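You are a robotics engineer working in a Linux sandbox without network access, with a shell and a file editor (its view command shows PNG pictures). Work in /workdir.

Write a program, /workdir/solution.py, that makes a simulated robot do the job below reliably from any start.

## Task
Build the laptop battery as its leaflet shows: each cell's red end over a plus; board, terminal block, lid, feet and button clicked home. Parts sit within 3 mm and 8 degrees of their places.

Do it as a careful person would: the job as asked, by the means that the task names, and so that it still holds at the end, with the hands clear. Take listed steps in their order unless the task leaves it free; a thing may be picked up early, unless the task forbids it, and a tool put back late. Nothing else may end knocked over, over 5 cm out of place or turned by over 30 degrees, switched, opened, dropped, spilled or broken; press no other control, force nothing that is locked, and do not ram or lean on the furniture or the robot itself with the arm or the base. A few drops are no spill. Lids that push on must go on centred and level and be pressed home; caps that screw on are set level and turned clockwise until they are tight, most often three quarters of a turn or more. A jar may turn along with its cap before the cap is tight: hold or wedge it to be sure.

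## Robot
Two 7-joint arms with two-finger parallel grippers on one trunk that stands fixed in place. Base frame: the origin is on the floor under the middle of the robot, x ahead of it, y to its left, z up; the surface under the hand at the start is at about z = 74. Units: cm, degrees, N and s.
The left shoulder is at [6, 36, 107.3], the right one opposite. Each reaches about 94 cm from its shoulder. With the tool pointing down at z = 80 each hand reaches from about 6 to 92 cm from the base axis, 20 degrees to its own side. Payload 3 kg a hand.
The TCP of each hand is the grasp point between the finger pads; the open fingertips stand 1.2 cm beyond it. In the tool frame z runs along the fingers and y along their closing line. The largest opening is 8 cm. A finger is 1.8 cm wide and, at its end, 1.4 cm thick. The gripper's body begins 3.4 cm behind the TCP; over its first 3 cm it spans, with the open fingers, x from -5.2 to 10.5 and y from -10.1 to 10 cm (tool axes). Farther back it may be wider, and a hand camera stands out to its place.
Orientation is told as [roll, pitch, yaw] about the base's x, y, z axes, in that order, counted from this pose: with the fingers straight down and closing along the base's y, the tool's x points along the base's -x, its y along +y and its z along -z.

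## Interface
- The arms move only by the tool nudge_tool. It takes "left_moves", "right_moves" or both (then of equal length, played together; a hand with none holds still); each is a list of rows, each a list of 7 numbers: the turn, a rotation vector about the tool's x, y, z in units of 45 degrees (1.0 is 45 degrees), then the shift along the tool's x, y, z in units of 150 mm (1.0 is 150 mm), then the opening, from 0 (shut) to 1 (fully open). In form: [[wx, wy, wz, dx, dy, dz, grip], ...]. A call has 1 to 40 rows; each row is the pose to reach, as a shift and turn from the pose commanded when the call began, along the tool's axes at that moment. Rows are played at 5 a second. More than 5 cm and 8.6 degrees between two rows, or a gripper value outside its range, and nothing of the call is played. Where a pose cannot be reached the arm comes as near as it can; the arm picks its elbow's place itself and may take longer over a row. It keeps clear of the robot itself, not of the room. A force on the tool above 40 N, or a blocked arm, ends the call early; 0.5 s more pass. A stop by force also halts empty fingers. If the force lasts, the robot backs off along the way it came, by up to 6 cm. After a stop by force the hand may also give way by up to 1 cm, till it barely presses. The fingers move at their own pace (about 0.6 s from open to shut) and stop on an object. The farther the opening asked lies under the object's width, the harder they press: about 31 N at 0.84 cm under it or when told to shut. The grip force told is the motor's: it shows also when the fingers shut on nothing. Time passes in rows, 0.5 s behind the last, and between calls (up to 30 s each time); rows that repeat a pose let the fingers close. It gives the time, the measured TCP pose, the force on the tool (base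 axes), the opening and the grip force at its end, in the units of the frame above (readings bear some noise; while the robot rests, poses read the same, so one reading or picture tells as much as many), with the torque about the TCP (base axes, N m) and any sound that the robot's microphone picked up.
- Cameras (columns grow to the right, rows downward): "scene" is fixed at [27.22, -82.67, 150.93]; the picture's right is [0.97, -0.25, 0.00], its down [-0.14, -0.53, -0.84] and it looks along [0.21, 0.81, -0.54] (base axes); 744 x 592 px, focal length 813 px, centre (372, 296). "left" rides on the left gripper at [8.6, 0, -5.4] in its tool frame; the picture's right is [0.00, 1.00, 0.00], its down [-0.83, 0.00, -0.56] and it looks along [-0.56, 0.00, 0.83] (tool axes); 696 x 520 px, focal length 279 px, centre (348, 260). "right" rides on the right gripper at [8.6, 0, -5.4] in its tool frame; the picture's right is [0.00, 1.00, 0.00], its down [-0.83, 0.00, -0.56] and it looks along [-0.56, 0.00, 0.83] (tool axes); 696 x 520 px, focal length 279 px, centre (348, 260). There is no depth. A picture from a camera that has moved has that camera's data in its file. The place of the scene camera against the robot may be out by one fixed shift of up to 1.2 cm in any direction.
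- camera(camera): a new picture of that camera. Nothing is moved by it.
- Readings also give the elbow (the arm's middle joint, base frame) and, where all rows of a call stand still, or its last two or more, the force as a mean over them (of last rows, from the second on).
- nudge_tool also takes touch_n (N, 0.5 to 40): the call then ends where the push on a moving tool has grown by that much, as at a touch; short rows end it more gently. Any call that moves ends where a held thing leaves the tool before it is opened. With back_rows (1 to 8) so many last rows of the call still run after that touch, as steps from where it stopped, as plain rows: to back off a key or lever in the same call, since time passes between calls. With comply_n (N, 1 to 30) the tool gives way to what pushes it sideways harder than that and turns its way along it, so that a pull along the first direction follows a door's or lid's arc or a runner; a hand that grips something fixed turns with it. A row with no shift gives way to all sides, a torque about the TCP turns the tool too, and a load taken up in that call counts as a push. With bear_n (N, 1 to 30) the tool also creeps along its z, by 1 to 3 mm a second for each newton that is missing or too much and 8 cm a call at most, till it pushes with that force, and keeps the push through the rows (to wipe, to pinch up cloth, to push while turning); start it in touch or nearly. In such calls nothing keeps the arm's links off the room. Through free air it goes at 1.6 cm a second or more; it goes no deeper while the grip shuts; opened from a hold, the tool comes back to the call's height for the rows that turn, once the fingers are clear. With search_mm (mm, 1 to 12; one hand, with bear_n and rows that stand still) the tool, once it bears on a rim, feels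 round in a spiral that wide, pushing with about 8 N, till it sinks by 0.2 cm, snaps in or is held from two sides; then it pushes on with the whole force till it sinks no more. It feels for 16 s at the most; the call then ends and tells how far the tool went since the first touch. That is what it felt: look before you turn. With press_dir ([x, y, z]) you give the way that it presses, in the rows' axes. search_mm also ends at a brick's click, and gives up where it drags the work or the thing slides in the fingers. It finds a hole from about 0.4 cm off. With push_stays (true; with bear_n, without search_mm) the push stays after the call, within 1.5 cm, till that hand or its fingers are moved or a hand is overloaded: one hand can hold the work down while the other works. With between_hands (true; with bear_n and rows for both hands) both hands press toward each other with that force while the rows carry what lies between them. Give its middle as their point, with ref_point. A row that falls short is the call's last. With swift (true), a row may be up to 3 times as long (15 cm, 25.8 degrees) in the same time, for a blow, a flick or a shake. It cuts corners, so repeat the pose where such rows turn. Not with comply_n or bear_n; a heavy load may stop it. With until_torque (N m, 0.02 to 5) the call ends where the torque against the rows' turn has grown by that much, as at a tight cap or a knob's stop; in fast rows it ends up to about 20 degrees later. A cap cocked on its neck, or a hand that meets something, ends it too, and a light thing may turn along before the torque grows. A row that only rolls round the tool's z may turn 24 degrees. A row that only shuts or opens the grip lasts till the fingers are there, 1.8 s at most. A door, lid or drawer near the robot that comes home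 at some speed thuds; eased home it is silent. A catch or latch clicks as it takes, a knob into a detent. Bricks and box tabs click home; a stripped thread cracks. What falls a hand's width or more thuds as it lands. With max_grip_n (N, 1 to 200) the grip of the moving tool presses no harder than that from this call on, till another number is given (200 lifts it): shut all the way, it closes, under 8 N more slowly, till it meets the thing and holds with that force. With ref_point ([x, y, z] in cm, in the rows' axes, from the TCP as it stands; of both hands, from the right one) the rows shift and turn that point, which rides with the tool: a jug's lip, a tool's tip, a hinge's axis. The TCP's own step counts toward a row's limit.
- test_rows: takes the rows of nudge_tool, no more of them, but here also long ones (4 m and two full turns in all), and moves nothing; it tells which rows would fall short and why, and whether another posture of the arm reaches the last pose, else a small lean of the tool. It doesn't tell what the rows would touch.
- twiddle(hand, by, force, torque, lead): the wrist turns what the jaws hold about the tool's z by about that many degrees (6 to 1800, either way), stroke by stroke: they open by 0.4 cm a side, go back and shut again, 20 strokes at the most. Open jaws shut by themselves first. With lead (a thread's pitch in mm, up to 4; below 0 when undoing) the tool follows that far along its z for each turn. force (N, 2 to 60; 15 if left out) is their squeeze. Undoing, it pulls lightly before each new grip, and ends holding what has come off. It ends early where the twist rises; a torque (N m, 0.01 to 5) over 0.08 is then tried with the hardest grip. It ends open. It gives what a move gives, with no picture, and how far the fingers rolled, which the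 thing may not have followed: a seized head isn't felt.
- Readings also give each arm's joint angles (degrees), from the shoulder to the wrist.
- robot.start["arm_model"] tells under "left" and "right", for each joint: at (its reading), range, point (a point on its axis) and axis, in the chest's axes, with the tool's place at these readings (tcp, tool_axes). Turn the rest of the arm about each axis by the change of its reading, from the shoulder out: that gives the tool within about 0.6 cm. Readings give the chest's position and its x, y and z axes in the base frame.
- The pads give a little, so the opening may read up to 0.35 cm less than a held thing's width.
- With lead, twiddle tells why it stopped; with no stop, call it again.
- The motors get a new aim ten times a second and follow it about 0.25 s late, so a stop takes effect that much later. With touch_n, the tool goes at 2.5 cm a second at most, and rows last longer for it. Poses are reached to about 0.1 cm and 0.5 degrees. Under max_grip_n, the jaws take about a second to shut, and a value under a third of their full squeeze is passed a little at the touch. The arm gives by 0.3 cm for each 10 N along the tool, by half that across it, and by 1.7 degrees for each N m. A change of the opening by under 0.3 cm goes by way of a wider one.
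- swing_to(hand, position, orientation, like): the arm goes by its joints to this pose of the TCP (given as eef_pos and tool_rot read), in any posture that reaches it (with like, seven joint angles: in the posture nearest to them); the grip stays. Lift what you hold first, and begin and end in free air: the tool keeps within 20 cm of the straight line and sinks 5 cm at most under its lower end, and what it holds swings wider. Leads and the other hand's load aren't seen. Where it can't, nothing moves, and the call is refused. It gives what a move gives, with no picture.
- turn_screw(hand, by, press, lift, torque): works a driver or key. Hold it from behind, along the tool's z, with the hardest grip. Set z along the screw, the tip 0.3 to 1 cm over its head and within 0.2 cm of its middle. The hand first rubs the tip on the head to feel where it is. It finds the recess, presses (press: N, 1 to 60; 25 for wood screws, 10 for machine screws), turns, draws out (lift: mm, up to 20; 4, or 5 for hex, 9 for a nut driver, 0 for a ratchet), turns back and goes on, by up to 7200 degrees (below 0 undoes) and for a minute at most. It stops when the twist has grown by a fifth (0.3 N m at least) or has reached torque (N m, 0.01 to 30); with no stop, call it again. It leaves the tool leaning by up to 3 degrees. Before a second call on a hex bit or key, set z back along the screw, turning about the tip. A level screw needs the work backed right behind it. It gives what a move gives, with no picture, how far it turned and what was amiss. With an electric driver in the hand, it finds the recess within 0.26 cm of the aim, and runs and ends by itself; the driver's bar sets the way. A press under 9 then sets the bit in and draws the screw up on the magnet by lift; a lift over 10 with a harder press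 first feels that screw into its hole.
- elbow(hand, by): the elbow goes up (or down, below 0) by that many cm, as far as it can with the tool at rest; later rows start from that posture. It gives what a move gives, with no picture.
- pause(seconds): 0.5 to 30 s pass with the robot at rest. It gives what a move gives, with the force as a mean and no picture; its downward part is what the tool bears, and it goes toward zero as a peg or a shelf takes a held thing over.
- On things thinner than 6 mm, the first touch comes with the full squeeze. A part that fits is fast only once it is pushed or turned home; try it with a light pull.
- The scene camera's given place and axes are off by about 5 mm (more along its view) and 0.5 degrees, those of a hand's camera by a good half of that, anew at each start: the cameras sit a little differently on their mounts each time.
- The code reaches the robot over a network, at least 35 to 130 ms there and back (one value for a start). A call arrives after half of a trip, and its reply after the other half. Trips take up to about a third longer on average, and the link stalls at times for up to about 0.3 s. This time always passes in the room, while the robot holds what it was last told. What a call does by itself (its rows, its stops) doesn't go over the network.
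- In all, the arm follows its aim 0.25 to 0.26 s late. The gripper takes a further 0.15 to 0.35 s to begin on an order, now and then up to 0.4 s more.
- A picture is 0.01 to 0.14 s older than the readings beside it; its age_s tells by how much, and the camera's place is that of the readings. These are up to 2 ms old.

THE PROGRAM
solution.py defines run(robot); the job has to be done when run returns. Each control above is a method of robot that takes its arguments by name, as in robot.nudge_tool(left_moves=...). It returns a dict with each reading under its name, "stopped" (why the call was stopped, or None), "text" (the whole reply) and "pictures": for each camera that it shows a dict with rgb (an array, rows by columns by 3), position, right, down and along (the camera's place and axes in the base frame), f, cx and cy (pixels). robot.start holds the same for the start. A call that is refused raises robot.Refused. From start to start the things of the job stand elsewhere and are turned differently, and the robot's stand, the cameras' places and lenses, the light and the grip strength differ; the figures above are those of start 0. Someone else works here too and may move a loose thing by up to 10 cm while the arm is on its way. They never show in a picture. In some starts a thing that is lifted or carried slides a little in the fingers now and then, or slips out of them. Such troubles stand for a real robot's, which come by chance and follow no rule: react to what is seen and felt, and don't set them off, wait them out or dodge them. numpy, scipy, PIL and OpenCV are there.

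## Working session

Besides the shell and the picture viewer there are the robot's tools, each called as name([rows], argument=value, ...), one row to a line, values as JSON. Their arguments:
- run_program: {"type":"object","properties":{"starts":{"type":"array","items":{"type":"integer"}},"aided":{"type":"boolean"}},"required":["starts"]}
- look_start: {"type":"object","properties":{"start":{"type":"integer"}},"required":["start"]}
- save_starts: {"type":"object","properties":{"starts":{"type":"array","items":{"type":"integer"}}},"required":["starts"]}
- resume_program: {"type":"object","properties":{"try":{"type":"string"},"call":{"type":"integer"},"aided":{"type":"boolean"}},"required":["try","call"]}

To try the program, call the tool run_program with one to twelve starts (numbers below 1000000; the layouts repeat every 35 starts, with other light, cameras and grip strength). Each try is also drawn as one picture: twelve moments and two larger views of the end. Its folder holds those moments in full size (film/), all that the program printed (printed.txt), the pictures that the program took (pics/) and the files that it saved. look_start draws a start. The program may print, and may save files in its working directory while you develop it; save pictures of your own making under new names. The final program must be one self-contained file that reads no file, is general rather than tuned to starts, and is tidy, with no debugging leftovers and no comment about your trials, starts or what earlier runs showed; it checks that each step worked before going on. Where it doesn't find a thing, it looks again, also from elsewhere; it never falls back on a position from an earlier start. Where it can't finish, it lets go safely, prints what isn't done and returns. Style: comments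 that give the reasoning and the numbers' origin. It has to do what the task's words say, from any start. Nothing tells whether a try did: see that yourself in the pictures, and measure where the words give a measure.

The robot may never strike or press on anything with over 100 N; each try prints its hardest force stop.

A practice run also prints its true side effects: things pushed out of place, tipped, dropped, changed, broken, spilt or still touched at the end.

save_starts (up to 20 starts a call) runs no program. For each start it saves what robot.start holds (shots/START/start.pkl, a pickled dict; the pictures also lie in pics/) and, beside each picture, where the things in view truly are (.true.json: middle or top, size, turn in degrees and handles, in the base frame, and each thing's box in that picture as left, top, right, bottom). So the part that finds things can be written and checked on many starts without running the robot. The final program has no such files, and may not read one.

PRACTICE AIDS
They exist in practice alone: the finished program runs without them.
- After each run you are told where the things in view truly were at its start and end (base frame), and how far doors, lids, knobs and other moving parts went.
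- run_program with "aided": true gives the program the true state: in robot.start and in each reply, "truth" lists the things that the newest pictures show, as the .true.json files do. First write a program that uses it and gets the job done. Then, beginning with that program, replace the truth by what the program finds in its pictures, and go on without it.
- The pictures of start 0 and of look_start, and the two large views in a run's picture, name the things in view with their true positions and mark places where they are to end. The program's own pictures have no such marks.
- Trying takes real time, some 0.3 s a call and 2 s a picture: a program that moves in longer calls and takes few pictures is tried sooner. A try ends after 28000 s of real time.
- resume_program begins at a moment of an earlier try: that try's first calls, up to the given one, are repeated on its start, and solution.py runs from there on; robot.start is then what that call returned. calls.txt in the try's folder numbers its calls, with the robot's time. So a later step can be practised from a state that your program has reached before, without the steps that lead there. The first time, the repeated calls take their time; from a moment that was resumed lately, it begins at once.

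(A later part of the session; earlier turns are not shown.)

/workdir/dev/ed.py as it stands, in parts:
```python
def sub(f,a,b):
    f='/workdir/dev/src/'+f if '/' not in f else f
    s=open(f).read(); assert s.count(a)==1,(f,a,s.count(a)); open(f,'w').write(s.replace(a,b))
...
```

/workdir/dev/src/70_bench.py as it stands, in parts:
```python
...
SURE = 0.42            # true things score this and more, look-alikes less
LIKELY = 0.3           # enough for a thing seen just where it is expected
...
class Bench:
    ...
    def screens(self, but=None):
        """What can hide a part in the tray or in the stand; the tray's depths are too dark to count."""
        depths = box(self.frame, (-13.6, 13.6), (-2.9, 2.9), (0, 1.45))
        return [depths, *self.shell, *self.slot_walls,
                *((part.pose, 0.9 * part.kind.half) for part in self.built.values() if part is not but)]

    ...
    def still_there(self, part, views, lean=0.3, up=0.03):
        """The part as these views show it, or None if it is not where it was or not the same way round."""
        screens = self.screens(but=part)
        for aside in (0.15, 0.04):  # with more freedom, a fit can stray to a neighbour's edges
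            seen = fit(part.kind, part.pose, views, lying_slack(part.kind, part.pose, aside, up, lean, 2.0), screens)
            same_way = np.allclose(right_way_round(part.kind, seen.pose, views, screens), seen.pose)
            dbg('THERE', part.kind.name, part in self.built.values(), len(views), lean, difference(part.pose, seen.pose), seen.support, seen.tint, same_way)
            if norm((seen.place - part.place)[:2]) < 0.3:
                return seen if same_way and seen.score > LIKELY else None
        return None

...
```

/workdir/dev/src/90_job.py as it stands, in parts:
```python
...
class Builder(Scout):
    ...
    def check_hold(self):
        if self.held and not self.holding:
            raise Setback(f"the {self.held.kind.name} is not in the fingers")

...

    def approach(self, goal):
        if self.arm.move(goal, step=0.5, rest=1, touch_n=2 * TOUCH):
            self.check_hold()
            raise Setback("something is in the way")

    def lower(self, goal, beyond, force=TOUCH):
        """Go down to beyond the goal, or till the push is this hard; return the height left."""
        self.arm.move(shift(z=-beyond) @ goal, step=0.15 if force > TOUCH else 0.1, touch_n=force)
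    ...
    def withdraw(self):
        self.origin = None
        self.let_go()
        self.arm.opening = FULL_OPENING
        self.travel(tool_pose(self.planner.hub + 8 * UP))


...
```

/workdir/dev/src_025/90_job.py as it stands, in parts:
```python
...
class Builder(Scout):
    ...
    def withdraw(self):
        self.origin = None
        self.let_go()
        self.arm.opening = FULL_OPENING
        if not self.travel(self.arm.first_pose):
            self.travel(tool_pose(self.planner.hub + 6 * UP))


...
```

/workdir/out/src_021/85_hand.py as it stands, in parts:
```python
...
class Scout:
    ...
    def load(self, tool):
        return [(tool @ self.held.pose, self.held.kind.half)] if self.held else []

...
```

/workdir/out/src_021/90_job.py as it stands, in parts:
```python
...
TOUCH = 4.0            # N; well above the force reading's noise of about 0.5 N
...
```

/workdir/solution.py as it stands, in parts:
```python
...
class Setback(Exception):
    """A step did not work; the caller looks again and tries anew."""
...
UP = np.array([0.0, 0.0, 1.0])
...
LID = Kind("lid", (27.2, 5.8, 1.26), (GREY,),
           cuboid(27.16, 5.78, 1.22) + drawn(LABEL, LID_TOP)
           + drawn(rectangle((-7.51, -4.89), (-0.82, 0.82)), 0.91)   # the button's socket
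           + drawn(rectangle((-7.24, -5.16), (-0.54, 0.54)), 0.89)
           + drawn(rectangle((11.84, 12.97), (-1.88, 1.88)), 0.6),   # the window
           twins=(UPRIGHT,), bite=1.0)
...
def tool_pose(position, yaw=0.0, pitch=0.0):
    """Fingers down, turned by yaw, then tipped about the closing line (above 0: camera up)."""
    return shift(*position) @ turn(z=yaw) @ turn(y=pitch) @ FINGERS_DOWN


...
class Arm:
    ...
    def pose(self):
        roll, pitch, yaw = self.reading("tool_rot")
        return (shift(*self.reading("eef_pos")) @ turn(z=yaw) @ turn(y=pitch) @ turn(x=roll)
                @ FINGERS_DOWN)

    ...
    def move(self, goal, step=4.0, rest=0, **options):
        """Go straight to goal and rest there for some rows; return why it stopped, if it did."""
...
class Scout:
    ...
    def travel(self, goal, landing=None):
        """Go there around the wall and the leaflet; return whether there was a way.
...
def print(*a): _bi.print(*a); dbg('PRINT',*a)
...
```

```bash
cd /workdir && cat dev/src/40_views.py dev/src/50_tray.py dev/src/60_fitting.py
```

```text
# ---------------------------------------------------------------------------
# Pictures
# ---------------------------------------------------------------------------

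OPPONENT = np.array([[0.25, 1, 0], [0.5, -1, -1], [0.25, 0, 1]], np.float32)


def sample(image, pixels):
    """Bilinear values of the image at an array of (column, row) places; 0 outside it."""
    flat = pixels.reshape(-1, 2).astype(np.float32)
    width = 1024  # cv2.remap takes maps of fewer than 32767 rows and columns
    padded = np.pad(flat, ((0, width - len(flat) % width), (0, 0))).reshape(-1, width, 2)
    values = cv2.remap(image, padded, None, cv2.INTER_LINEAR)
    depth = image.shape[2:]
    return values.reshape(-1, *depth)[:len(flat)].reshape(*pixels.shape[:-1], *depth)


def blur(image, sigma):
    return cv2.GaussianBlur(image, (0, 0), sigma)


def slopes(image):
    """Change per pixel along the columns and along the rows."""
    return (cv2.Sobel(image, cv2.CV_32F, 1, 0, scale=1 / 8),
            cv2.Sobel(image, cv2.CV_32F, 0, 1, scale=1 / 8))


def ramp(value, low, high):
    return np.clip((value - low) / (high - low), 0.0, 1.0)


def peaks(score, radius, least, count):
    """(row, column) of the highest local maxima."""
    score = score.astype(np.float32)
    around = cv2.dilate(score, np.ones((2 * radius + 1,) * 2, np.uint8))
    found = np.argwhere((score >= around) & (score > least))
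    return [tuple(at) for at in found[np.argsort(-score[tuple(found.T)])][:count]]


def plane_grid(frame, x, y, pitch):
    """Points of the frame's xy plane: x grows along the columns, y along the rows."""
    xs, ys = np.meshgrid(np.arange(x[0], x[1] + 1e-6, pitch), np.arange(y[0], y[1] + 1e-6, pitch))
    return carry(frame, np.dstack([xs, ys, np.zeros_like(xs)]))


def camera_pose(picture):
    pose = shift(*picture["position"])
    axes = np.c_[picture["right"], picture["down"], picture["along"]]
    pose[:3, :3] = Rotation.from_matrix(axes).as_matrix()
    return pose


def tones_of(rgb):
    """Log brightness, log(red / green), log(blue / green): a shadow changes only the first."""
    return np.log(rgb + 8) @ OPPONENT


def behind(eye, points, solids):
    """Which of the points one of these boxes hides from the eye."""
    middles, halves = (np.array(column) for column in zip(*solids))
    into = inv(middles)[:, :3]
    start = into @ np.append(eye, 1)
    rays = into[..., :3] @ (points - eye).T + 1e-9
    near, far = (-halves - start)[..., None] / rays, (halves - start)[..., None] / rays
    enters, leaves = np.minimum(near, far).max(1), np.maximum(near, far).min(1)
    return ((enters < leaves) & (enters < 1) & (leaves > 0)).any(0)


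@dataclass
class Camera:
    mount: np.ndarray      # its pose in the tool's frame
    table_tone: float = 0.0


class View:
    """A picture of the hand camera, with the tool's pose and opening when it was taken."""

    def __init__(self, picture, tool, opening, camera):
        self.fine_rgb = blur(np.array(picture["rgb"], np.uint16) * 256, 0.6)
        self.focal = picture["f"]
        self.centre = np.array([picture["cx"], picture["cy"]]) - 0.5
        self.tool, self.camera = tool, camera
        self.fingers = finger_boxes(tool, opening)

    @property
    def eye(self):
        return place_of(self.tool @ self.camera.mount)

    def project(self, points):
        local = carry(inv(self.tool @ self.camera.mount), points)
        return local[..., :2] / np.maximum(local[..., 2:], 0.01) * self.focal + self.centre

    def locate(self, points, pixels):
        """The pose of a flat thing whose points show at these pixels."""
        _, rotation, place = cv2.solvePnP(points, (pixels - self.centre) / self.focal, np.eye(3), None)
        return self.tool @ self.camera.mount @ shift(*place[:, 0]) @ turn(*np.degrees(rotation[:, 0]))

    @cached_property
    def framed(self):
        mask = np.zeros(self.fine_rgb.shape[:2], np.uint8)
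        mask[6:-44, 6:-6] = 1  # the gripper's body can fill the last rows
        return mask

    @cached_property
    def unhidden(self):
        """1 where the hand's own fingers are not in the way."""
        mask = self.framed.copy()
        for solid in self.fingers:
            outline = cv2.convexHull(self.project(corners(solid)).round().astype(np.int32))
            cv2.fillConvexPoly(mask, outline, 0)
        return cv2.erode(mask, np.ones((7, 7), np.uint8))

    def shows(self, points):
        return sample(self.unhidden, self.project(points)) > 0

    def worth(self, points):
        """How much it tells about these points of a level plane: most where it looks straight down."""
        rays = np.float32(self.eye - points)
        distance = np.sqrt(np.einsum("...i,...i", rays, rays))
        return self.shows(points) * (rays[..., 2] / distance) ** 10 / distance

    def sees(self, points, screens=()):
        """Like shows, but exact also between the fingers, and with other boxes in the way."""
        return (sample(self.framed, self.project(points)) > 0) & ~behind(
            self.eye, points, [*self.fingers, *screens])

    def rgb_at(self, points):
        return sample(self.fine_rgb, self.project(points)) / np.float32(256)

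    def tones_at(self, points):
        return tones_of(self.rgb_at(points)) - self.camera.table_tone


# ---------------------------------------------------------------------------
# Finding the tray by its six red pluses, which also calibrate the camera
# ---------------------------------------------------------------------------

TABLE_ABOUT = 74.0     # given with the task; the calibration refines it


def spot_tray(view):
    """The tray's rough frame, if six red marks in this picture form its pattern."""
    pitch = 0.15
    x, y, _ = view.eye
    grid = plane_grid(shift(x, y, TABLE_ABOUT + PLUSES[0, 2]), (-25, 40), (-40, 40), pitch)
    redness = view.tones_at(grid)[..., 1]
    seen = cv2.erode(view.shows(grid).astype(np.uint8), np.ones((9, 9), np.uint8))
    marks = (blur(redness, 0.25 / pitch) - blur(redness, 0.8 / pitch)) * seen
    best, best_score = None, 0.04
    for at in peaks(marks, 6, best_score, 80):
        # The kit faces the robot, with the tray's terminal end to the right.
        for yaw in np.arange(-150.0, -30.0, 1.0):
            frame = shift(*grid[at]) @ turn(z=yaw) @ shift(*-PLUSES[2])
            score = sample(marks, (carry(frame, PLUSES) - grid[0, 0])[:, :2] / pitch).min()
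            if score > best_score:
                best, best_score = frame, score
    return best


def plus_pixel(view, tray, plus):
    """The pixel at the middle of this plus, or None where it is not in plain view."""
    ray = carry(inv(tray), view.eye) - plus
    if abs(ray[1]) > 0.36 * ray[2]:  # from farther aside, the tray's wall hides an arm of it
        return None
    middle, pitch = plus, 0.04
    for _ in range(3):
        grid = plane_grid(shift(*middle), (-1, 1), (-1, 1), pitch)
        if not view.shows(carry(tray, grid)).all():
            return None
        rgb = view.rgb_at(carry(tray, grid))
        redness = (rgb[..., 0] - rgb[..., 1]) / (rgb[..., 0] + rgb[..., 1] + 10)
        ground, top = np.percentile(redness, (40, 95))
        if top - ground < 0.1:
            return None
        weight = ramp((redness - ground) / (top - ground), 0.3, 0.7)
        middle = (grid * weight[..., None]).sum((0, 1)) / weight.sum()
    whole = 0.55 < weight.sum() * pitch ** 2 < 1.0  # a plus covers 0.75 square cm
    return view.project(carry(tray, middle)) if whole else None


def plus_sightings(views, tray):
    found = [(view, plus, plus_pixel(view, tray, plus)) for view in views for plus in PLUSES]
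    return [sighting for sighting in found if sighting[2] is not None]


def calibrate(views, tray, keep_height=False):
    """Set the camera's true mount from views at several yaws and pitches; return the tray's frame."""
    camera = views[0].camera
    given = camera.mount

    def unpack(values):
        return nudged(tray, np.r_[values[:3], 0, 0, values[3]]), nudged(given, values[4:])

    def misses(values):
        frame, camera.mount = unpack(values)
        errors = [view.project(carry(frame, plus)) - pixel for view, plus, pixel in sightings]
        near_given = 0.3 * values[4:]  # the task has the mount right within 0.3 cm and 0.3 degrees
        return np.r_[np.ravel(errors), near_given, 100 * keep_height * values[2]]

    values = np.zeros(10)
    for _ in range(3):
        sightings = plus_sightings(views, unpack(values)[0])
        if len(sightings) < 2 * len(views):
            raise Setback("too few pluses are in view")
        values = least_squares(misses, values, loss="soft_l1", f_scale=0.3).x
        errors = misses(values)
    if np.median(abs(errors)) > 0.6:
        raise Setback("the views of the pluses disagree")
    return unpack(values)[0]


def table_tone(views, tray):
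    """The commonest tone around the tray, by mean shift from its yellower half."""
    points = plane_grid(tray, (-30, 30), (-20, 15), 0.5).reshape(-1, 3)
    tones = np.concatenate([tones_of(view.rgb_at(points))[view.shows(points)] for view in views])
    tone = np.median(tones[tones[:, 2] < np.median(tones[:, 2])], axis=0)
    for _ in range(5):
        tone = tones[norm((tones - tone)[:, 1:], axis=1) < 0.04].mean(0)
    return tone


# ---------------------------------------------------------------------------
# Fitting a thing's edges to one or more views
# ---------------------------------------------------------------------------

FAINT = 0.02           # change per pixel that half counts as an edge: five times the grain
TAP = 0.5              # pixels between the samples across an edge
DOTS_PER_CLUE = 5.0    # neighbouring dots err alike, so this many count as one measurement


@dataclass(eq=False)
class Part:
    kind: Kind
    pose: np.ndarray
    support: float = 0.0   # share of its edges that the views show
    tint: float = 0.0      # how well its colour agrees

    @property
    def place(self):
        return place_of(self.pose)

    @property
    def solid(self):
        return self.pose, self.kind.half

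    @property
    def kernel(self):
        """A box that no other thing can share; the lid is hollow, so there it lies at the top."""
        return self.pose @ shift(z=LID_TOP * (self.kind is LID)), np.maximum(0.5 * self.kind.half - 0.1, 0)

    @property
    def score(self):
        return self.support * ramp(self.tint, 0.05, 0.45)


def outline_in(view, kind, pose, screens):
    """The dots that this view sees: place, direction along and across the edge, weight, whether
    on the silhouette (there `across` points outward). All in the thing's own frame."""
    points, along, faces, line = kind.dots
    rays = unit(carry(inv(pose), view.eye) - points)
    facing = np.einsum("nfi,ni->nf", faces, rays) > 0
    rim = facing[:, 0] != facing[:, 1]
    shown = rim | (line & facing.all(1))
    shown[shown] = view.sees(carry(pose, points[shown]), screens)
    across = np.cross(along, rays)
    across *= np.where((across * faces.sum(1)).sum(1) < 0, -1, 1)[:, None]
    return points[shown], along[shown], unit(across[shown]), norm(across[shown], axis=1), rim[shown]


def edge_evidence(view, kind, pose, screens, taps):
    """For each dot: how edge-like the picture is at these pixel offsets across it, how those
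    offsets change with the pose, its middle tap's offset, its weight, and if it runs lengthwise."""
    points, along, across, weight, rim = outline_in(view, kind, pose, screens)
    moved = view.project(carry(pose, points + 0.01 * across)) - view.project(carry(pose, points))
    pixel = 0.01 / norm(moved, axis=1, keepdims=True)
    # Staggering the taps lets their rounding average out over the dots.
    stagger = (np.arange(len(points)) * 0.618 % 1 - 0.5) * TAP
    line = points[:, None] + (stagger[:, None] + taps)[..., None] * (across * pixel)[:, None]
    one, other = (view.rgb_at(carry(pose, line + side * (along * pixel)[:, None])) for side in (-1, 1))
    rgb = (one + other) / 2
    level = rgb.mean(-1) + 8
    step = norm(np.gradient(rgb, TAP, axis=1) @ OPPONENT, axis=-1)
    askew = norm((one - other) / 2 @ OPPONENT, axis=-1)
    evidence = np.maximum(step ** 2 - 3 * askew ** 2, 0) / (step ** 2 + (FAINT * level) ** 2)
    evidence *= (step > np.roll(step, 1, 1)) & (step >= np.roll(step, -1, 1))
    # On the silhouette, the thing's tint has to lie on the inner side.
    like = kind.likeness(tones_of(rgb) - view.camera.table_tone)
    inner, outer = np.roll(like, 3, 1), np.roll(like, -4, 1)
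    evidence[rim] *= (0.3 + 0.7 * ramp(inner - 0.5 * outer, 0.0, 0.4))[rim]
    evidence[:, :4] = evidence[:, -4:] = 0
    slope = np.c_[across, np.radians(np.cross(points, across))] / pixel
    return evidence, slope, stagger, weight, abs(along[:, np.argmax(kind.size)]) > 0.7


def balanced(shown, weight, lengthwise):
    """The share of the edges shown; a thing slid along itself must not score by its long ones."""
    overall = shown @ weight / weight.sum()
    return np.sqrt(np.prod([(shown[group] @ weight[group] + 2 * overall) / (weight[group].sum() + 2)
                            for group in (lengthwise, ~lengthwise)]))


def fit(kind, guess, views, slack, screens=(), reaches=(12, 8, 5)):
    """The part near this pose whose edges agree best with the views.

    `slack` is how far off the guess may be: a matrix that turns six standard normal numbers into
    a change of pose. Many such changes slide towards the nearest edges, and the best one wins;
    each round looks for edges within its reach, in pixels.
    """
    random = np.random.default_rng(0)
    best, support = np.zeros(6), 0.0
    for reach in reaches:
        pose = nudged(guess, slack @ best)
        taps = np.arange(-reach, reach + TAP / 2, TAP)
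        found = [edge_evidence(view, kind, pose, screens, taps) for view in views]
        evidence, slope, stagger, weight, lengthwise = (np.concatenate(column) for column in zip(*found))
        if weight.sum() < 12:
            return Part(kind, pose)
        slope = slope @ slack
        tries = best + random.normal(size=(2 + (reach - 5) * 12, 6)) * (reach - 5) / (reaches[0] - 4)
        tries[0] = best

        def at(table):
            index = np.rint(((tries - best) @ slope.T - stagger + reach) / TAP).astype(int)
            return table[np.arange(len(table)), np.clip(index, 0, len(taps) - 1)]

        for width in (reach / 6, 0.8):
            near = np.exp(-0.5 * ((taps[:, None] - taps) / width) ** 2)
            mass = evidence @ near + 1e-6
            pull = (evidence * taps) @ near / mass + (stagger + slope @ best)[:, None]
            for _ in range(5):
                trust = at(mass / (mass + 0.2)) * weight / (DOTS_PER_CLUE * (width / 2) ** 2)
                normal = (trust[:, None] * slope.T) @ slope + np.eye(6)
                tries = np.linalg.solve(normal, ((trust * at(pull)) @ slope)[..., None])[..., 0]
        shown = np.minimum(at(mass), 1)
        winner = np.argmax(shown @ weight / DOTS_PER_CLUE - (tries ** 2).sum(1) / 2)
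        best, support = tries[winner], balanced(shown[winner], weight, lengthwise)
    pose = nudged(guess, slack @ best)
    return Part(kind, pose, support, np.mean(kind.likeness(tones_on(views, pose, kind.core, screens))))


def tones_on(views, pose, points, screens=()):
    """The tones in which the views see these points of a thing (the table's, if none does)."""
    points = carry(pose, points)
    tones = np.concatenate([view.tones_at(points)[view.sees(points, screens)] for view in views])
    return tones if len(tones) else np.zeros((1, 3))


def lying_slack(kind, pose, aside, up, lean, yaw):
    """Slack for a thing at rest, given along and about the level and upright axes."""
    slack = np.kron(np.eye(2), pose[:3, :3].T) * [aside, aside, up, lean, lean, yaw]
    if kind.axis is not None:
        slack[3 + kind.axis] = 0
    return slack


def held_slack(part, slide, pivot):
    """Slack for a part, posed in the tool's frame, that slides along the pads and pivots where they touch it."""
    nearest = carry(part.pose, np.clip(carry(inv(part.pose), PAD), -part.kind.half, part.kind.half))
    apart = norm((nearest - PAD)[:, ::2], axis=1)
    touch = shift(*PAD[apart < apart.min() + 0.08].mean(0))
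    changes = np.diag([slide, 0.02, slide, 0.3, pivot, 0.3])
    return np.column_stack([difference(part.pose, nudged(touch, change) @ inv(touch) @ part.pose)
                            for change in changes])
```

```bash
cd /workdir && for s in 164 174; do echo == $s; grep -n "PRINT" runs/028_start$s/log.txt; n=$(grep -n "PRINT Looking" runs/028_start$s/log.txt | head -1 | cut -d: -f1); sed -n "$((n-14)),$((n+8))p" runs/028_start$s/log.txt | cut -c1-260; done
```

```text
== 164
115:PRINT Looking again, as something is in the way.
598:PRINT The battery is built.
PLAN contact plate True 0.32 [  60.06    1.7    76.34   -0.03   -0.01    0.   -103.23] 0.48
  . 86 t154  [60.22, 1.77, 79.33] [0.1, 0.0, -103.1] F [-0.3, 0.1, 0.1] w 1.88 q [10, 42, 23, 105, -25, 38, -55] e 28   
  . 87 pic 26
THERE contact plate False 1 0.3 [ 0.08  0.05 -0.02 -0.02  0.03  0.21] 0.7 0.97 True
  . 88 t156 {'touch_n': 8.0} [60.2, 1.63, 77.83] [0.1, -0.1, -103.2] F [0.0, 0.2, 0.9] w 1.88 q [11, 44, 22, 104, -26, 37, -55] e 28   
  . 89 t157  [60.1, 1.65, 77.79] [0.1, -0.1, -103.2] F [-0.1, 0.4, 0.5] w 1.88 q [11, 44, 22, 104, -26, 37, -55] e 28   
  . 90 t158  [60.12, 1.74, 77.72] [-0.4, -0.2, -103.1] F [1.2, -0.6, -0.8] w 1.88 q [11, 44, 22, 104, -25, 37, -55] e 28   
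  . 91 t161 {'touch_n': 4.0} [60.09, 1.87, 76.41] [0.0, -0.1, -102.7] F [-0.1, -0.4, 0.4] w 1.88 q [12, 46, 21, 104, -26, 36, -54] e 27   
  . 92 t163  [60.19, 1.87, 76.43] [0.1, 0.0, -102.6] F [0.4, 0.8, 2.4] w 0.35 q [12, 46, 21, 104, -26, 36, -54] e 27   
  . 93 t164  [60.05, 1.7, 80.45] [0.0, -0.1, -102.6] F [0.9, 0.7, -0.3] w 0.35 q [10, 41, 23, 105, -24, 39, -55] e 28   
  . 94 t168  [68.62, 19.14, 80.76] [0.2, 0.1, 0.0] F [0.3, 0.3, 0.6] w 0.35 q [13, 39, 2, 104, -3, 38, 17] e 30   
  . 95 pic 27
HELD contact plate [-0.09  0.02  1.44] [-0.07 -0.02 -0.01 -0.17  0.6  -0.02] 0.68 wide [ 0.16 -0.02 -0.06 -0.2  -3.98 -0.06] 0.73
  . 96 t170 {'touch_n': 8.0} [68.6, 19.14, 78.33] [0.3, 0.7, -0.1] F [-0.2, -0.3, 1.0] w 0.35 q [13, 42, 2, 103, -3, 36, 17] e 29 in row 6 (left hand): the force on the tool changed by as much as was asked; the commanded p  
PRINT Looking again, as something is in the way.
  . 97 t171  [68.7, 19.26, 80.44] [0.3, 0.7, -0.1] F [-0.6, 0.1, 0.4] w 0.35 q [13, 39, 2, 103, -3, 38, 17] e 30   
  . 98 t175  [60.28, 1.79, 80.36] [0.0, 0.5, -102.7] F [-0.2, 0.5, -0.2] w 0.35 q [11, 41, 23, 105, -24, 39, -55] e 28   
  . 99 t179 {'touch_n': 2.0} [60.14, 1.77, 78.63] [0.0, 0.5, -102.7] F [0.0, -0.4, 0.2] w 0.35 q [12, 43, 22, 104, -25, 38, -54] e 28   
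  . 100 t184 {'touch_n': 2.0} [60.09, 1.76, 76.83] [0.0, 0.5, -103.2] F [0.1, -0.6, -0.3] w 0.35 q [12, 45, 21, 104, -26, 36, -54] e 27   
  . 101 t185 {'touch_n': 2.0} [60.11, 1.75, 76.45] [0.0, 0.5, -103.2] F [0.2, -0.8, 0.2] w 0.35 q [12, 46, 21, 103, -26, 36, -54] e 27 in row 6 (left hand): the force on the tool changed by as much as was asked; the commanded p  
  . 102 t187  [60.12, 1.75, 76.45] [0.0, 0.5, -103.2] F [-0.2, 0.5, 1.0] w 1.18 q [12, 46, 21, 103, -26, 36, -54] e 27   
  . 103 t188  [60.12, 1.84, 79.27] [0.0, 0.5, -103.2] F [0.0, 0.4, -0.5] w 1.18 q [11, 42, 22, 105, -25, 38, -55] e 28   
  . 104 t189  [60.02, 1.8, 81.42] [0.0, 0.5, -103.2] F [-0.1, 0.1, 0.1] w 1.18 q [10, 40, 23, 105, -24, 40, -56] e 28   
== 174
513:PRINT Looking again, as the lid is not in the fingers.
664:PRINT The battery is built.
THERE cell True 2 0.3 [-0.11 -0.02  0.02 -0.   -0.16 -0.13] 0.83 0.98 True
THERE cell True 2 0.3 [-0.09  0.05  0.   -0.   -0.29 -0.04] 0.79 0.95 True
THERE cell True 2 0.3 [-0.13 -0.06  0.05  0.   -0.13 -0.03] 0.82 0.9 True
THERE cell True 2 0.3 [-0.02  0.05  0.03  0.   -0.09  0.05] 0.79 0.9 True
THERE board True 2 0.3 [0.07 0.02 0.04 0.03 0.13 0.47] 0.72 0.82 True
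THERE terminal block True 1 0.3 [-0.05 -0.02  0.01  0.01  0.02 -0.05] 0.77 0.6 True
PLAN lid True 5.26 [77.45 23.43 76.49  0.02 -0.08  0.    1.82] 2.62
  . 405 t700  [77.44, 23.23, 79.75] [0.0, -0.1, 1.8] F [-0.3, 0.4, 0.8] w 4.06 q [-13, 57, 31, 80, -33, 52, 29] e 39   
  . 406 pic 79
THERE lid False 1 0.3 [-0.12 -0.24 -0.01 -0.4  -0.02 -0.19] 0.33 0.81 True
  . 407 t701 {'touch_n': 8.0} [77.24, 23.56, 78.14] [-0.1, 0.4, 1.8] F [0.3, -0.3, -0.4] w 4.06 q [-13, 59, 30, 79, -33, 52, 28] e 38   
  . 408 t705 {'touch_n': 4.0} [77.32, 23.56, 76.52] [-0.1, 0.4, 1.3] F [1.1, 0.2, -0.3] w 4.06 q [-12, 61, 30, 78, -34, 51, 28] e 39 in row 17 (left hand): the force on the tool changed by as much as was asked; the commanded   
  . 409 t706  [77.3, 23.55, 76.62] [-0.1, 0.4, 1.3] F [-0.3, 0.3, 0.2] w 4.07 q [-12, 60, 30, 78, -34, 51, 28] e 39   
  . 410 t708  [77.3, 23.55, 76.62] [-0.1, 0.4, 1.3] F [0.4, -0.3, 0.0] w 0.0 q [-12, 60, 30, 78, -34, 51, 28] e 39   
PRINT Looking again, as the lid is not in the fingers.
  . 411 t710  [77.21, 23.58, 82.96] [-0.1, 0.4, 1.3] F [0.1, 0.5, 0.2] w 0.0 q [-14, 54, 32, 81, -31, 55, 27] e 39   
  . 412 t714  [78.23, 18.2, 87.89] [0.0, 12.1, -133.6] F [-0.2, -0.7, -0.3] w 8.0 q [-16, 56, 46, 79, -56, 62, -91] e 38   
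  . 413 pic 80
  . 414 t716  [69.26, 23.46, 88.01] [0.0, 12.1, -133.5] F [0.5, 0.3, 0.4] w 8.0 q [-32, 42, 50, 107, -56, 51, -85] e 44   
  . 415 pic 81
  . 416 t718  [70.47, 14.17, 86.49] [-0.2, 24.8, -133.7] F [-0.6, -0.7, -0.8] w 8.0 q [-14, 45, 44, 99, -69, 57, -69] e 37   
  . 417 pic 82
  . 418 t720  [72.67, 23.57, 90.31] [0.1, 11.9, -133.7] F [0.3, -1.0, 0.3] w 8.0 q [-29, 44, 50, 99, -54, 56, -90] e 43   
```

```bash
cd /workdir && cat dev/pics.py; cat lg; for s in 164 173 174; do ls runs/028_start$s/pics | grep png | tail -3; done
```

```text
exec(open('dev/load.py').read())
ims=[]
for a in sys.argv[1:]:
    r,s,ks=a.split(':'); tray,V=load(f'runs/{r}_start{s}',[int(k) for k in ks.split(',')])
    ims+=[(255*(v.raw/255.)**0.75).astype(np.uint8) for v in V]
cv2.imwrite('out/a.png',montage(ims,2))
#!/bin/sh
# lg RUN START FROM TO : log lines between two call numbers
awk -v a=$3 -v b=$4 '/^  \. /{n=$2+0} n>=a && n<=b' runs/$1_start$2/log.txt | grep -v '^     truth' | grep -v ' pic [0-9]*$' | sed -E 's/ q \[[^]]*\] e -?[0-9]+//; s/in row [0-9]+ \(left hand\): //; s/the force on the tool changed by as much as was asked/TOUCH/; s/; the com[a-z ]*//; s/\{.touch_n.: ([0-9.]*)\}/T\1/; s/, / /g' | cut -c1-${5:-150}
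510_left.png
512_left.png
514_left.png
507_left.png
509_left.png
511_left.png
575_left.png
577_left.png
580_left.png
```

```bash
cd /workdir && ./lg 028 174 410 445 200 | grep -v '^  \.' ; grep -h "THERE lid False 1 0.3" runs/02[678]*/log.txt | awk '{print $(NF-2)}' | sort -n | tr '\n' ' '; echo; grep -h "THERE .* False 1 0.3" runs/02[678]*/log.txt | awk '{printf "%s %s %s\n", $(NF-2), $(NF-1), $2}' | sort -n | head -50 | tr '\n' ';'
```

```text
PRINT Looking again as the lid is not in the fingers.
EXAMINED lid [78.01 20.85 74.66] 0.47 [77.95 23.64 74.66] [-0.  0.  1.] 0.86
PLAN lid True 5.38 [77.75 29.84 76.46 -0.16 -0.03  0.    1.77] 2.62
THERE lid False 1 0.3 [ 0.02 -0.02  0.   -0.1   0.18 -0.04] 0.86 0.93 True
HELD lid [ 0.05 -6.22  1.84] [-0.04  0.02  0.03  0.09 -0.19  0.07] 0.72 wide [-0.04  0.02  0.03  0.1  -0.15  0.08] 0.72
LOWERED lid 0.2 2
PRESSED [0.02 0.01 0.06] 3
THERE lid False 1 1.0 [-0.04  0.04  0.06 -0.04  0.07  0.03] 0.84 0.95 True
0.15 0.15 0.33 0.42 0.47 0.77 0.78 0.8 0.81 0.81 0.82 0.82 0.83 0.83 0.83 0.84 0.84 0.84 0.85 0.85 0.85 0.85 0.85 0.85 0.85 0.85 0.85 0.85 0.86 0.86 0.86 0.86 0.86 0.86 0.86 0.87 0.87 0.87 0.88 0.88 0.88 0.88 0.88 0.88 0.88 0.89 0.89 0.89 0.89 0.89 0.9 0.9 0.9 0.9 0.9 0.9 0.91 0.92 0.92 0.92 0.92 0.93 
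0.01 0.03 cell;0.02 0.03 cell;0.02 0.03 cell;0.02 0.03 cell;0.02 0.03 cell;0.03 0.03 cell;0.06 0.48 contact;0.07 0.0 button;0.15 0.56 lid;0.15 0.71 lid;0.28 0.85 foot;0.33 0.81 lid;0.38 0.94 contact;0.42 0.85 contact;0.42 0.94 lid;0.43 0.26 contact;0.46 0.44 contact;0.46 0.95 contact;0.47 0.7 contact;0.47 0.94 lid;0.51 0.93 contact;0.52 0.62 terminal;0.52 0.93 foot;0.52 0.94 cell;0.53 0.49 contact;0.53 0.55 contact;0.53 0.92 cell;0.54 0.41 button;0.54 0.91 contact;0.54 0.96 foot;0.55 0.92 foot;0.55 0.97 contact;0.57 0.81 board;0.57 0.85 contact;0.57 0.95 contact;0.58 0.68 contact;0.58 0.89 contact;0.58 0.92 contact;0.58 0.95 contact;0.59 0.5 board;0.59 0.65 board;0.59 0.65 contact;0.59 0.9 cell;0.59 0.93 contact;0.59 0.96 contact;0.6 0.89 foot;0.6 0.9 foot;0.6 0.95 cell;0.6 0.98 contact;0.61 0.43 board;
```

```bash
cd /workdir && grep -n -B3 -A8 -E "THERE lid False 1 0.3 .*\] 0.4[0-9] " runs/02[678]*/log.txt | cut -c1-200; grep -h "THERE lid" runs/0[12]*/log.txt | awk '{print $(NF-2)}' | sort -n | head -60 | tr '\n' ' '
```

```text
runs/026_start144/log.txt-455-  . 372 pic 72
runs/026_start144/log.txt-456-  . 373 t650  [48.71, -0.8, 85.9] [-0.1, 12.1, -90.3] F [0.2, -0.3, -0.1] w 7.94 q [52, 24, -9, 118, -7, 46, -42] e 21   
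runs/026_start144/log.txt-457-  . 374 pic 73
runs/026_start144/log.txt:458:THERE lid False 1 0.3 [ 0.12  0.03  0.03  0.18  0.09 -0.09] 0.42 0.94 False
runs/026_start144/log.txt-459-THERE button False 1 0.3 [-0.08 -0.05 -0.   -0.03  0.01 -0.21] 0.77 0.96 True
runs/026_start144/log.txt-460-THERE foot False 1 0.3 [ 0.03 -0.01  0.   -0.   -0.01 -0.  ] 0.86 0.93 True
runs/026_start144/log.txt-461-THERE contact plate True 1 0.3 [ 0.01 -0.11  0.   -0.01  0.04 -0.13] 0.78 0.88 True
runs/026_start144/log.txt-462-THERE contact plate True 2 0.3 [ 0.02 -0.1  -0.02 -0.19  0.2  -0.97] 0.67 0.66 True
runs/026_start144/log.txt-463-THERE contact plate True 2 0.3 [ 0.02  0.09 -0.03 -0.12 -0.13  0.04] 0.63 0.7 True
runs/026_start144/log.txt-464-THERE contact plate True 2 0.3 [ 0.06  0.11 -0.12 -0.14  0.06 -0.21] 0.63 0.69 True
runs/026_start144/log.txt-465-THERE cell True 1 0.3 [ 0.08  0.08 -0.03  0.   -0.03  0.06] 0.73 0.97 True
runs/026_start144/log.txt-466-THERE cell True 1 0.3 [ 0.02  0.05 -0.02  0.   -0.02 -0.36] 0.73 0.97 True
--
runs/026_start148/log.txt-483-  . 396 pic 75
runs/026_start148/log.txt-484-  . 397 t670  [45.78, -9.52, 87.82] [0.1, 12.1, -89.7] F [1.2, -0.2, -0.5] w 8.02 q [57, 29, -7, 107, -5, 54, -36] e 18   
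runs/026_start148/log.txt-485-  . 398 pic 76
runs/026_start148/log.txt:486:THERE lid False 1 0.3 [-0.01  0.02 -0.    0.09  0.19  0.04] 0.47 0.94 False
runs/026_start148/log.txt-487-THERE button False 2 0.3 [0.01 0.01 0.   0.07 0.06 0.24] 0.68 0.96 True
runs/026_start148/log.txt-488-THERE foot False 2 0.3 [ 0.    0.01 -0.   -0.07  0.06  0.  ] 0.72 0.99 True
runs/026_start148/log.txt-489-THERE contact plate True 1 0.3 [-0.07 -0.04  0.01  0.    0.04 -0.27] 0.59 0.67 True
runs/026_start148/log.txt-490-THERE contact plate True 2 0.3 [-0.07  0.09  0.05  0.05  0.01  0.13] 0.73 0.94 True
runs/026_start148/log.txt-491-THERE cell True 1 0.3 [ 0.11  0.15 -0.01  0.   -0.14 -0.21] 0.75 0.95 True
runs/026_start148/log.txt-492-THERE cell True 1 0.3 [ 0.02 -0.01 -0.02  0.   -0.23  0.12] 0.73 0.93 True
runs/026_start148/log.txt-493-THERE board True 2 0.3 [-0.01 -0.02 -0.01  0.01 -0.31  0.02] 0.68 0.82 True
runs/026_start148/log.txt-494-  . 399 t673  [60.51, 4.1, 90.5] [0.1, 12.1, -89.8] F [0.3, 0.2, -0.3] w 8.02 q [44, 29, -12, 103, -5, 55, -54] e 22   
0.15 0.15 0.33 0.34 0.42 0.47 0.49 0.65 0.66 0.68 0.68 0.69 0.7 0.71 0.71 0.73 0.73 0.74 0.74 0.74 0.74 0.76 0.76 0.76 0.76 0.76 0.76 0.76 0.77 0.77 0.77 0.77 0.77 0.77 0.77 0.77 0.77 0.77 0.77 0.78 0.78 0.78 0.78 0.78 0.78 0.78 0.78 0.78 0.78 0.78 0.79 0.79 0.79 0.79 0.79 0.79 0.79 0.79 0.79 0.79 
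```

```bash
cd /workdir && cp -r dev/src dev/src_028 && cat > /tmp/e.py <<'EOF'
exec(open('dev/ed.py').read())
sub('70_bench.py','''        screens = self.screens(but=part)
        for aside''','''        screens = self.screens(but=part)
        least = SURE if part.kind is LID else LIKELY  # slid along itself, the lid keeps most of its edges
        for aside''')
sub('70_bench.py','same_way and seen.score > LIKELY else None','same_way and seen.score > least else None')
sub('90_job.py','''    def approach(self, goal):
        if self.arm.move(goal, step=0.5, rest=1, touch_n=2 * TOUCH):
            self.check_hold()
            raise Setback("something is in the way")
''','''    def approach(self, goal):
        """Come down to a pose just above the work. A touch below that pose is only the arm's overshoot."""
        stopped = self.arm.move(goal, step=0.5, rest=1, touch_n=2 * TOUCH)
        self.check_hold()
        if stopped and self.arm.pose[2, 3] > goal[2, 3]:
            raise Setback("something is in the way")
''')
sub('90_job.py','''        self.travel(tool_pose(self.planner.hub + 8 * UP))
''','''        if not self.travel(self.arm.first_pose):
            self.travel(tool_pose(self.planner.hub + 8 * UP))
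''')
EOF
python /tmp/e.py && ./mk && grep -n "def withdraw" -A8 solution.py; python - <<'EOF'
import pickle,glob
import numpy as np
P=[]
for f in sorted(glob.glob('/workdir/shots/*/start.pkl'))[:40]:
    s=pickle.load(open(f,'rb')); P.append(s['left_eef_pos']+s['left_tool_rot'])
P=np.array(P); print(P.min(0),P.max(0))
EOF
```

```text
2196:    def withdraw(self):
2197-        self.origin = None
2198-        self.let_go()
2199-        self.arm.opening = FULL_OPENING
2200-        if not self.travel(self.arm.first_pose):
2201-            self.travel(tool_pose(self.planner.hub + 8 * UP))
2202-
2203-
2204-def run(robot):
[32.47 27.84 98.22  0.    0.    0.  ] [ 57.84  53.74 109.16   0.     0.     0.  ]
```

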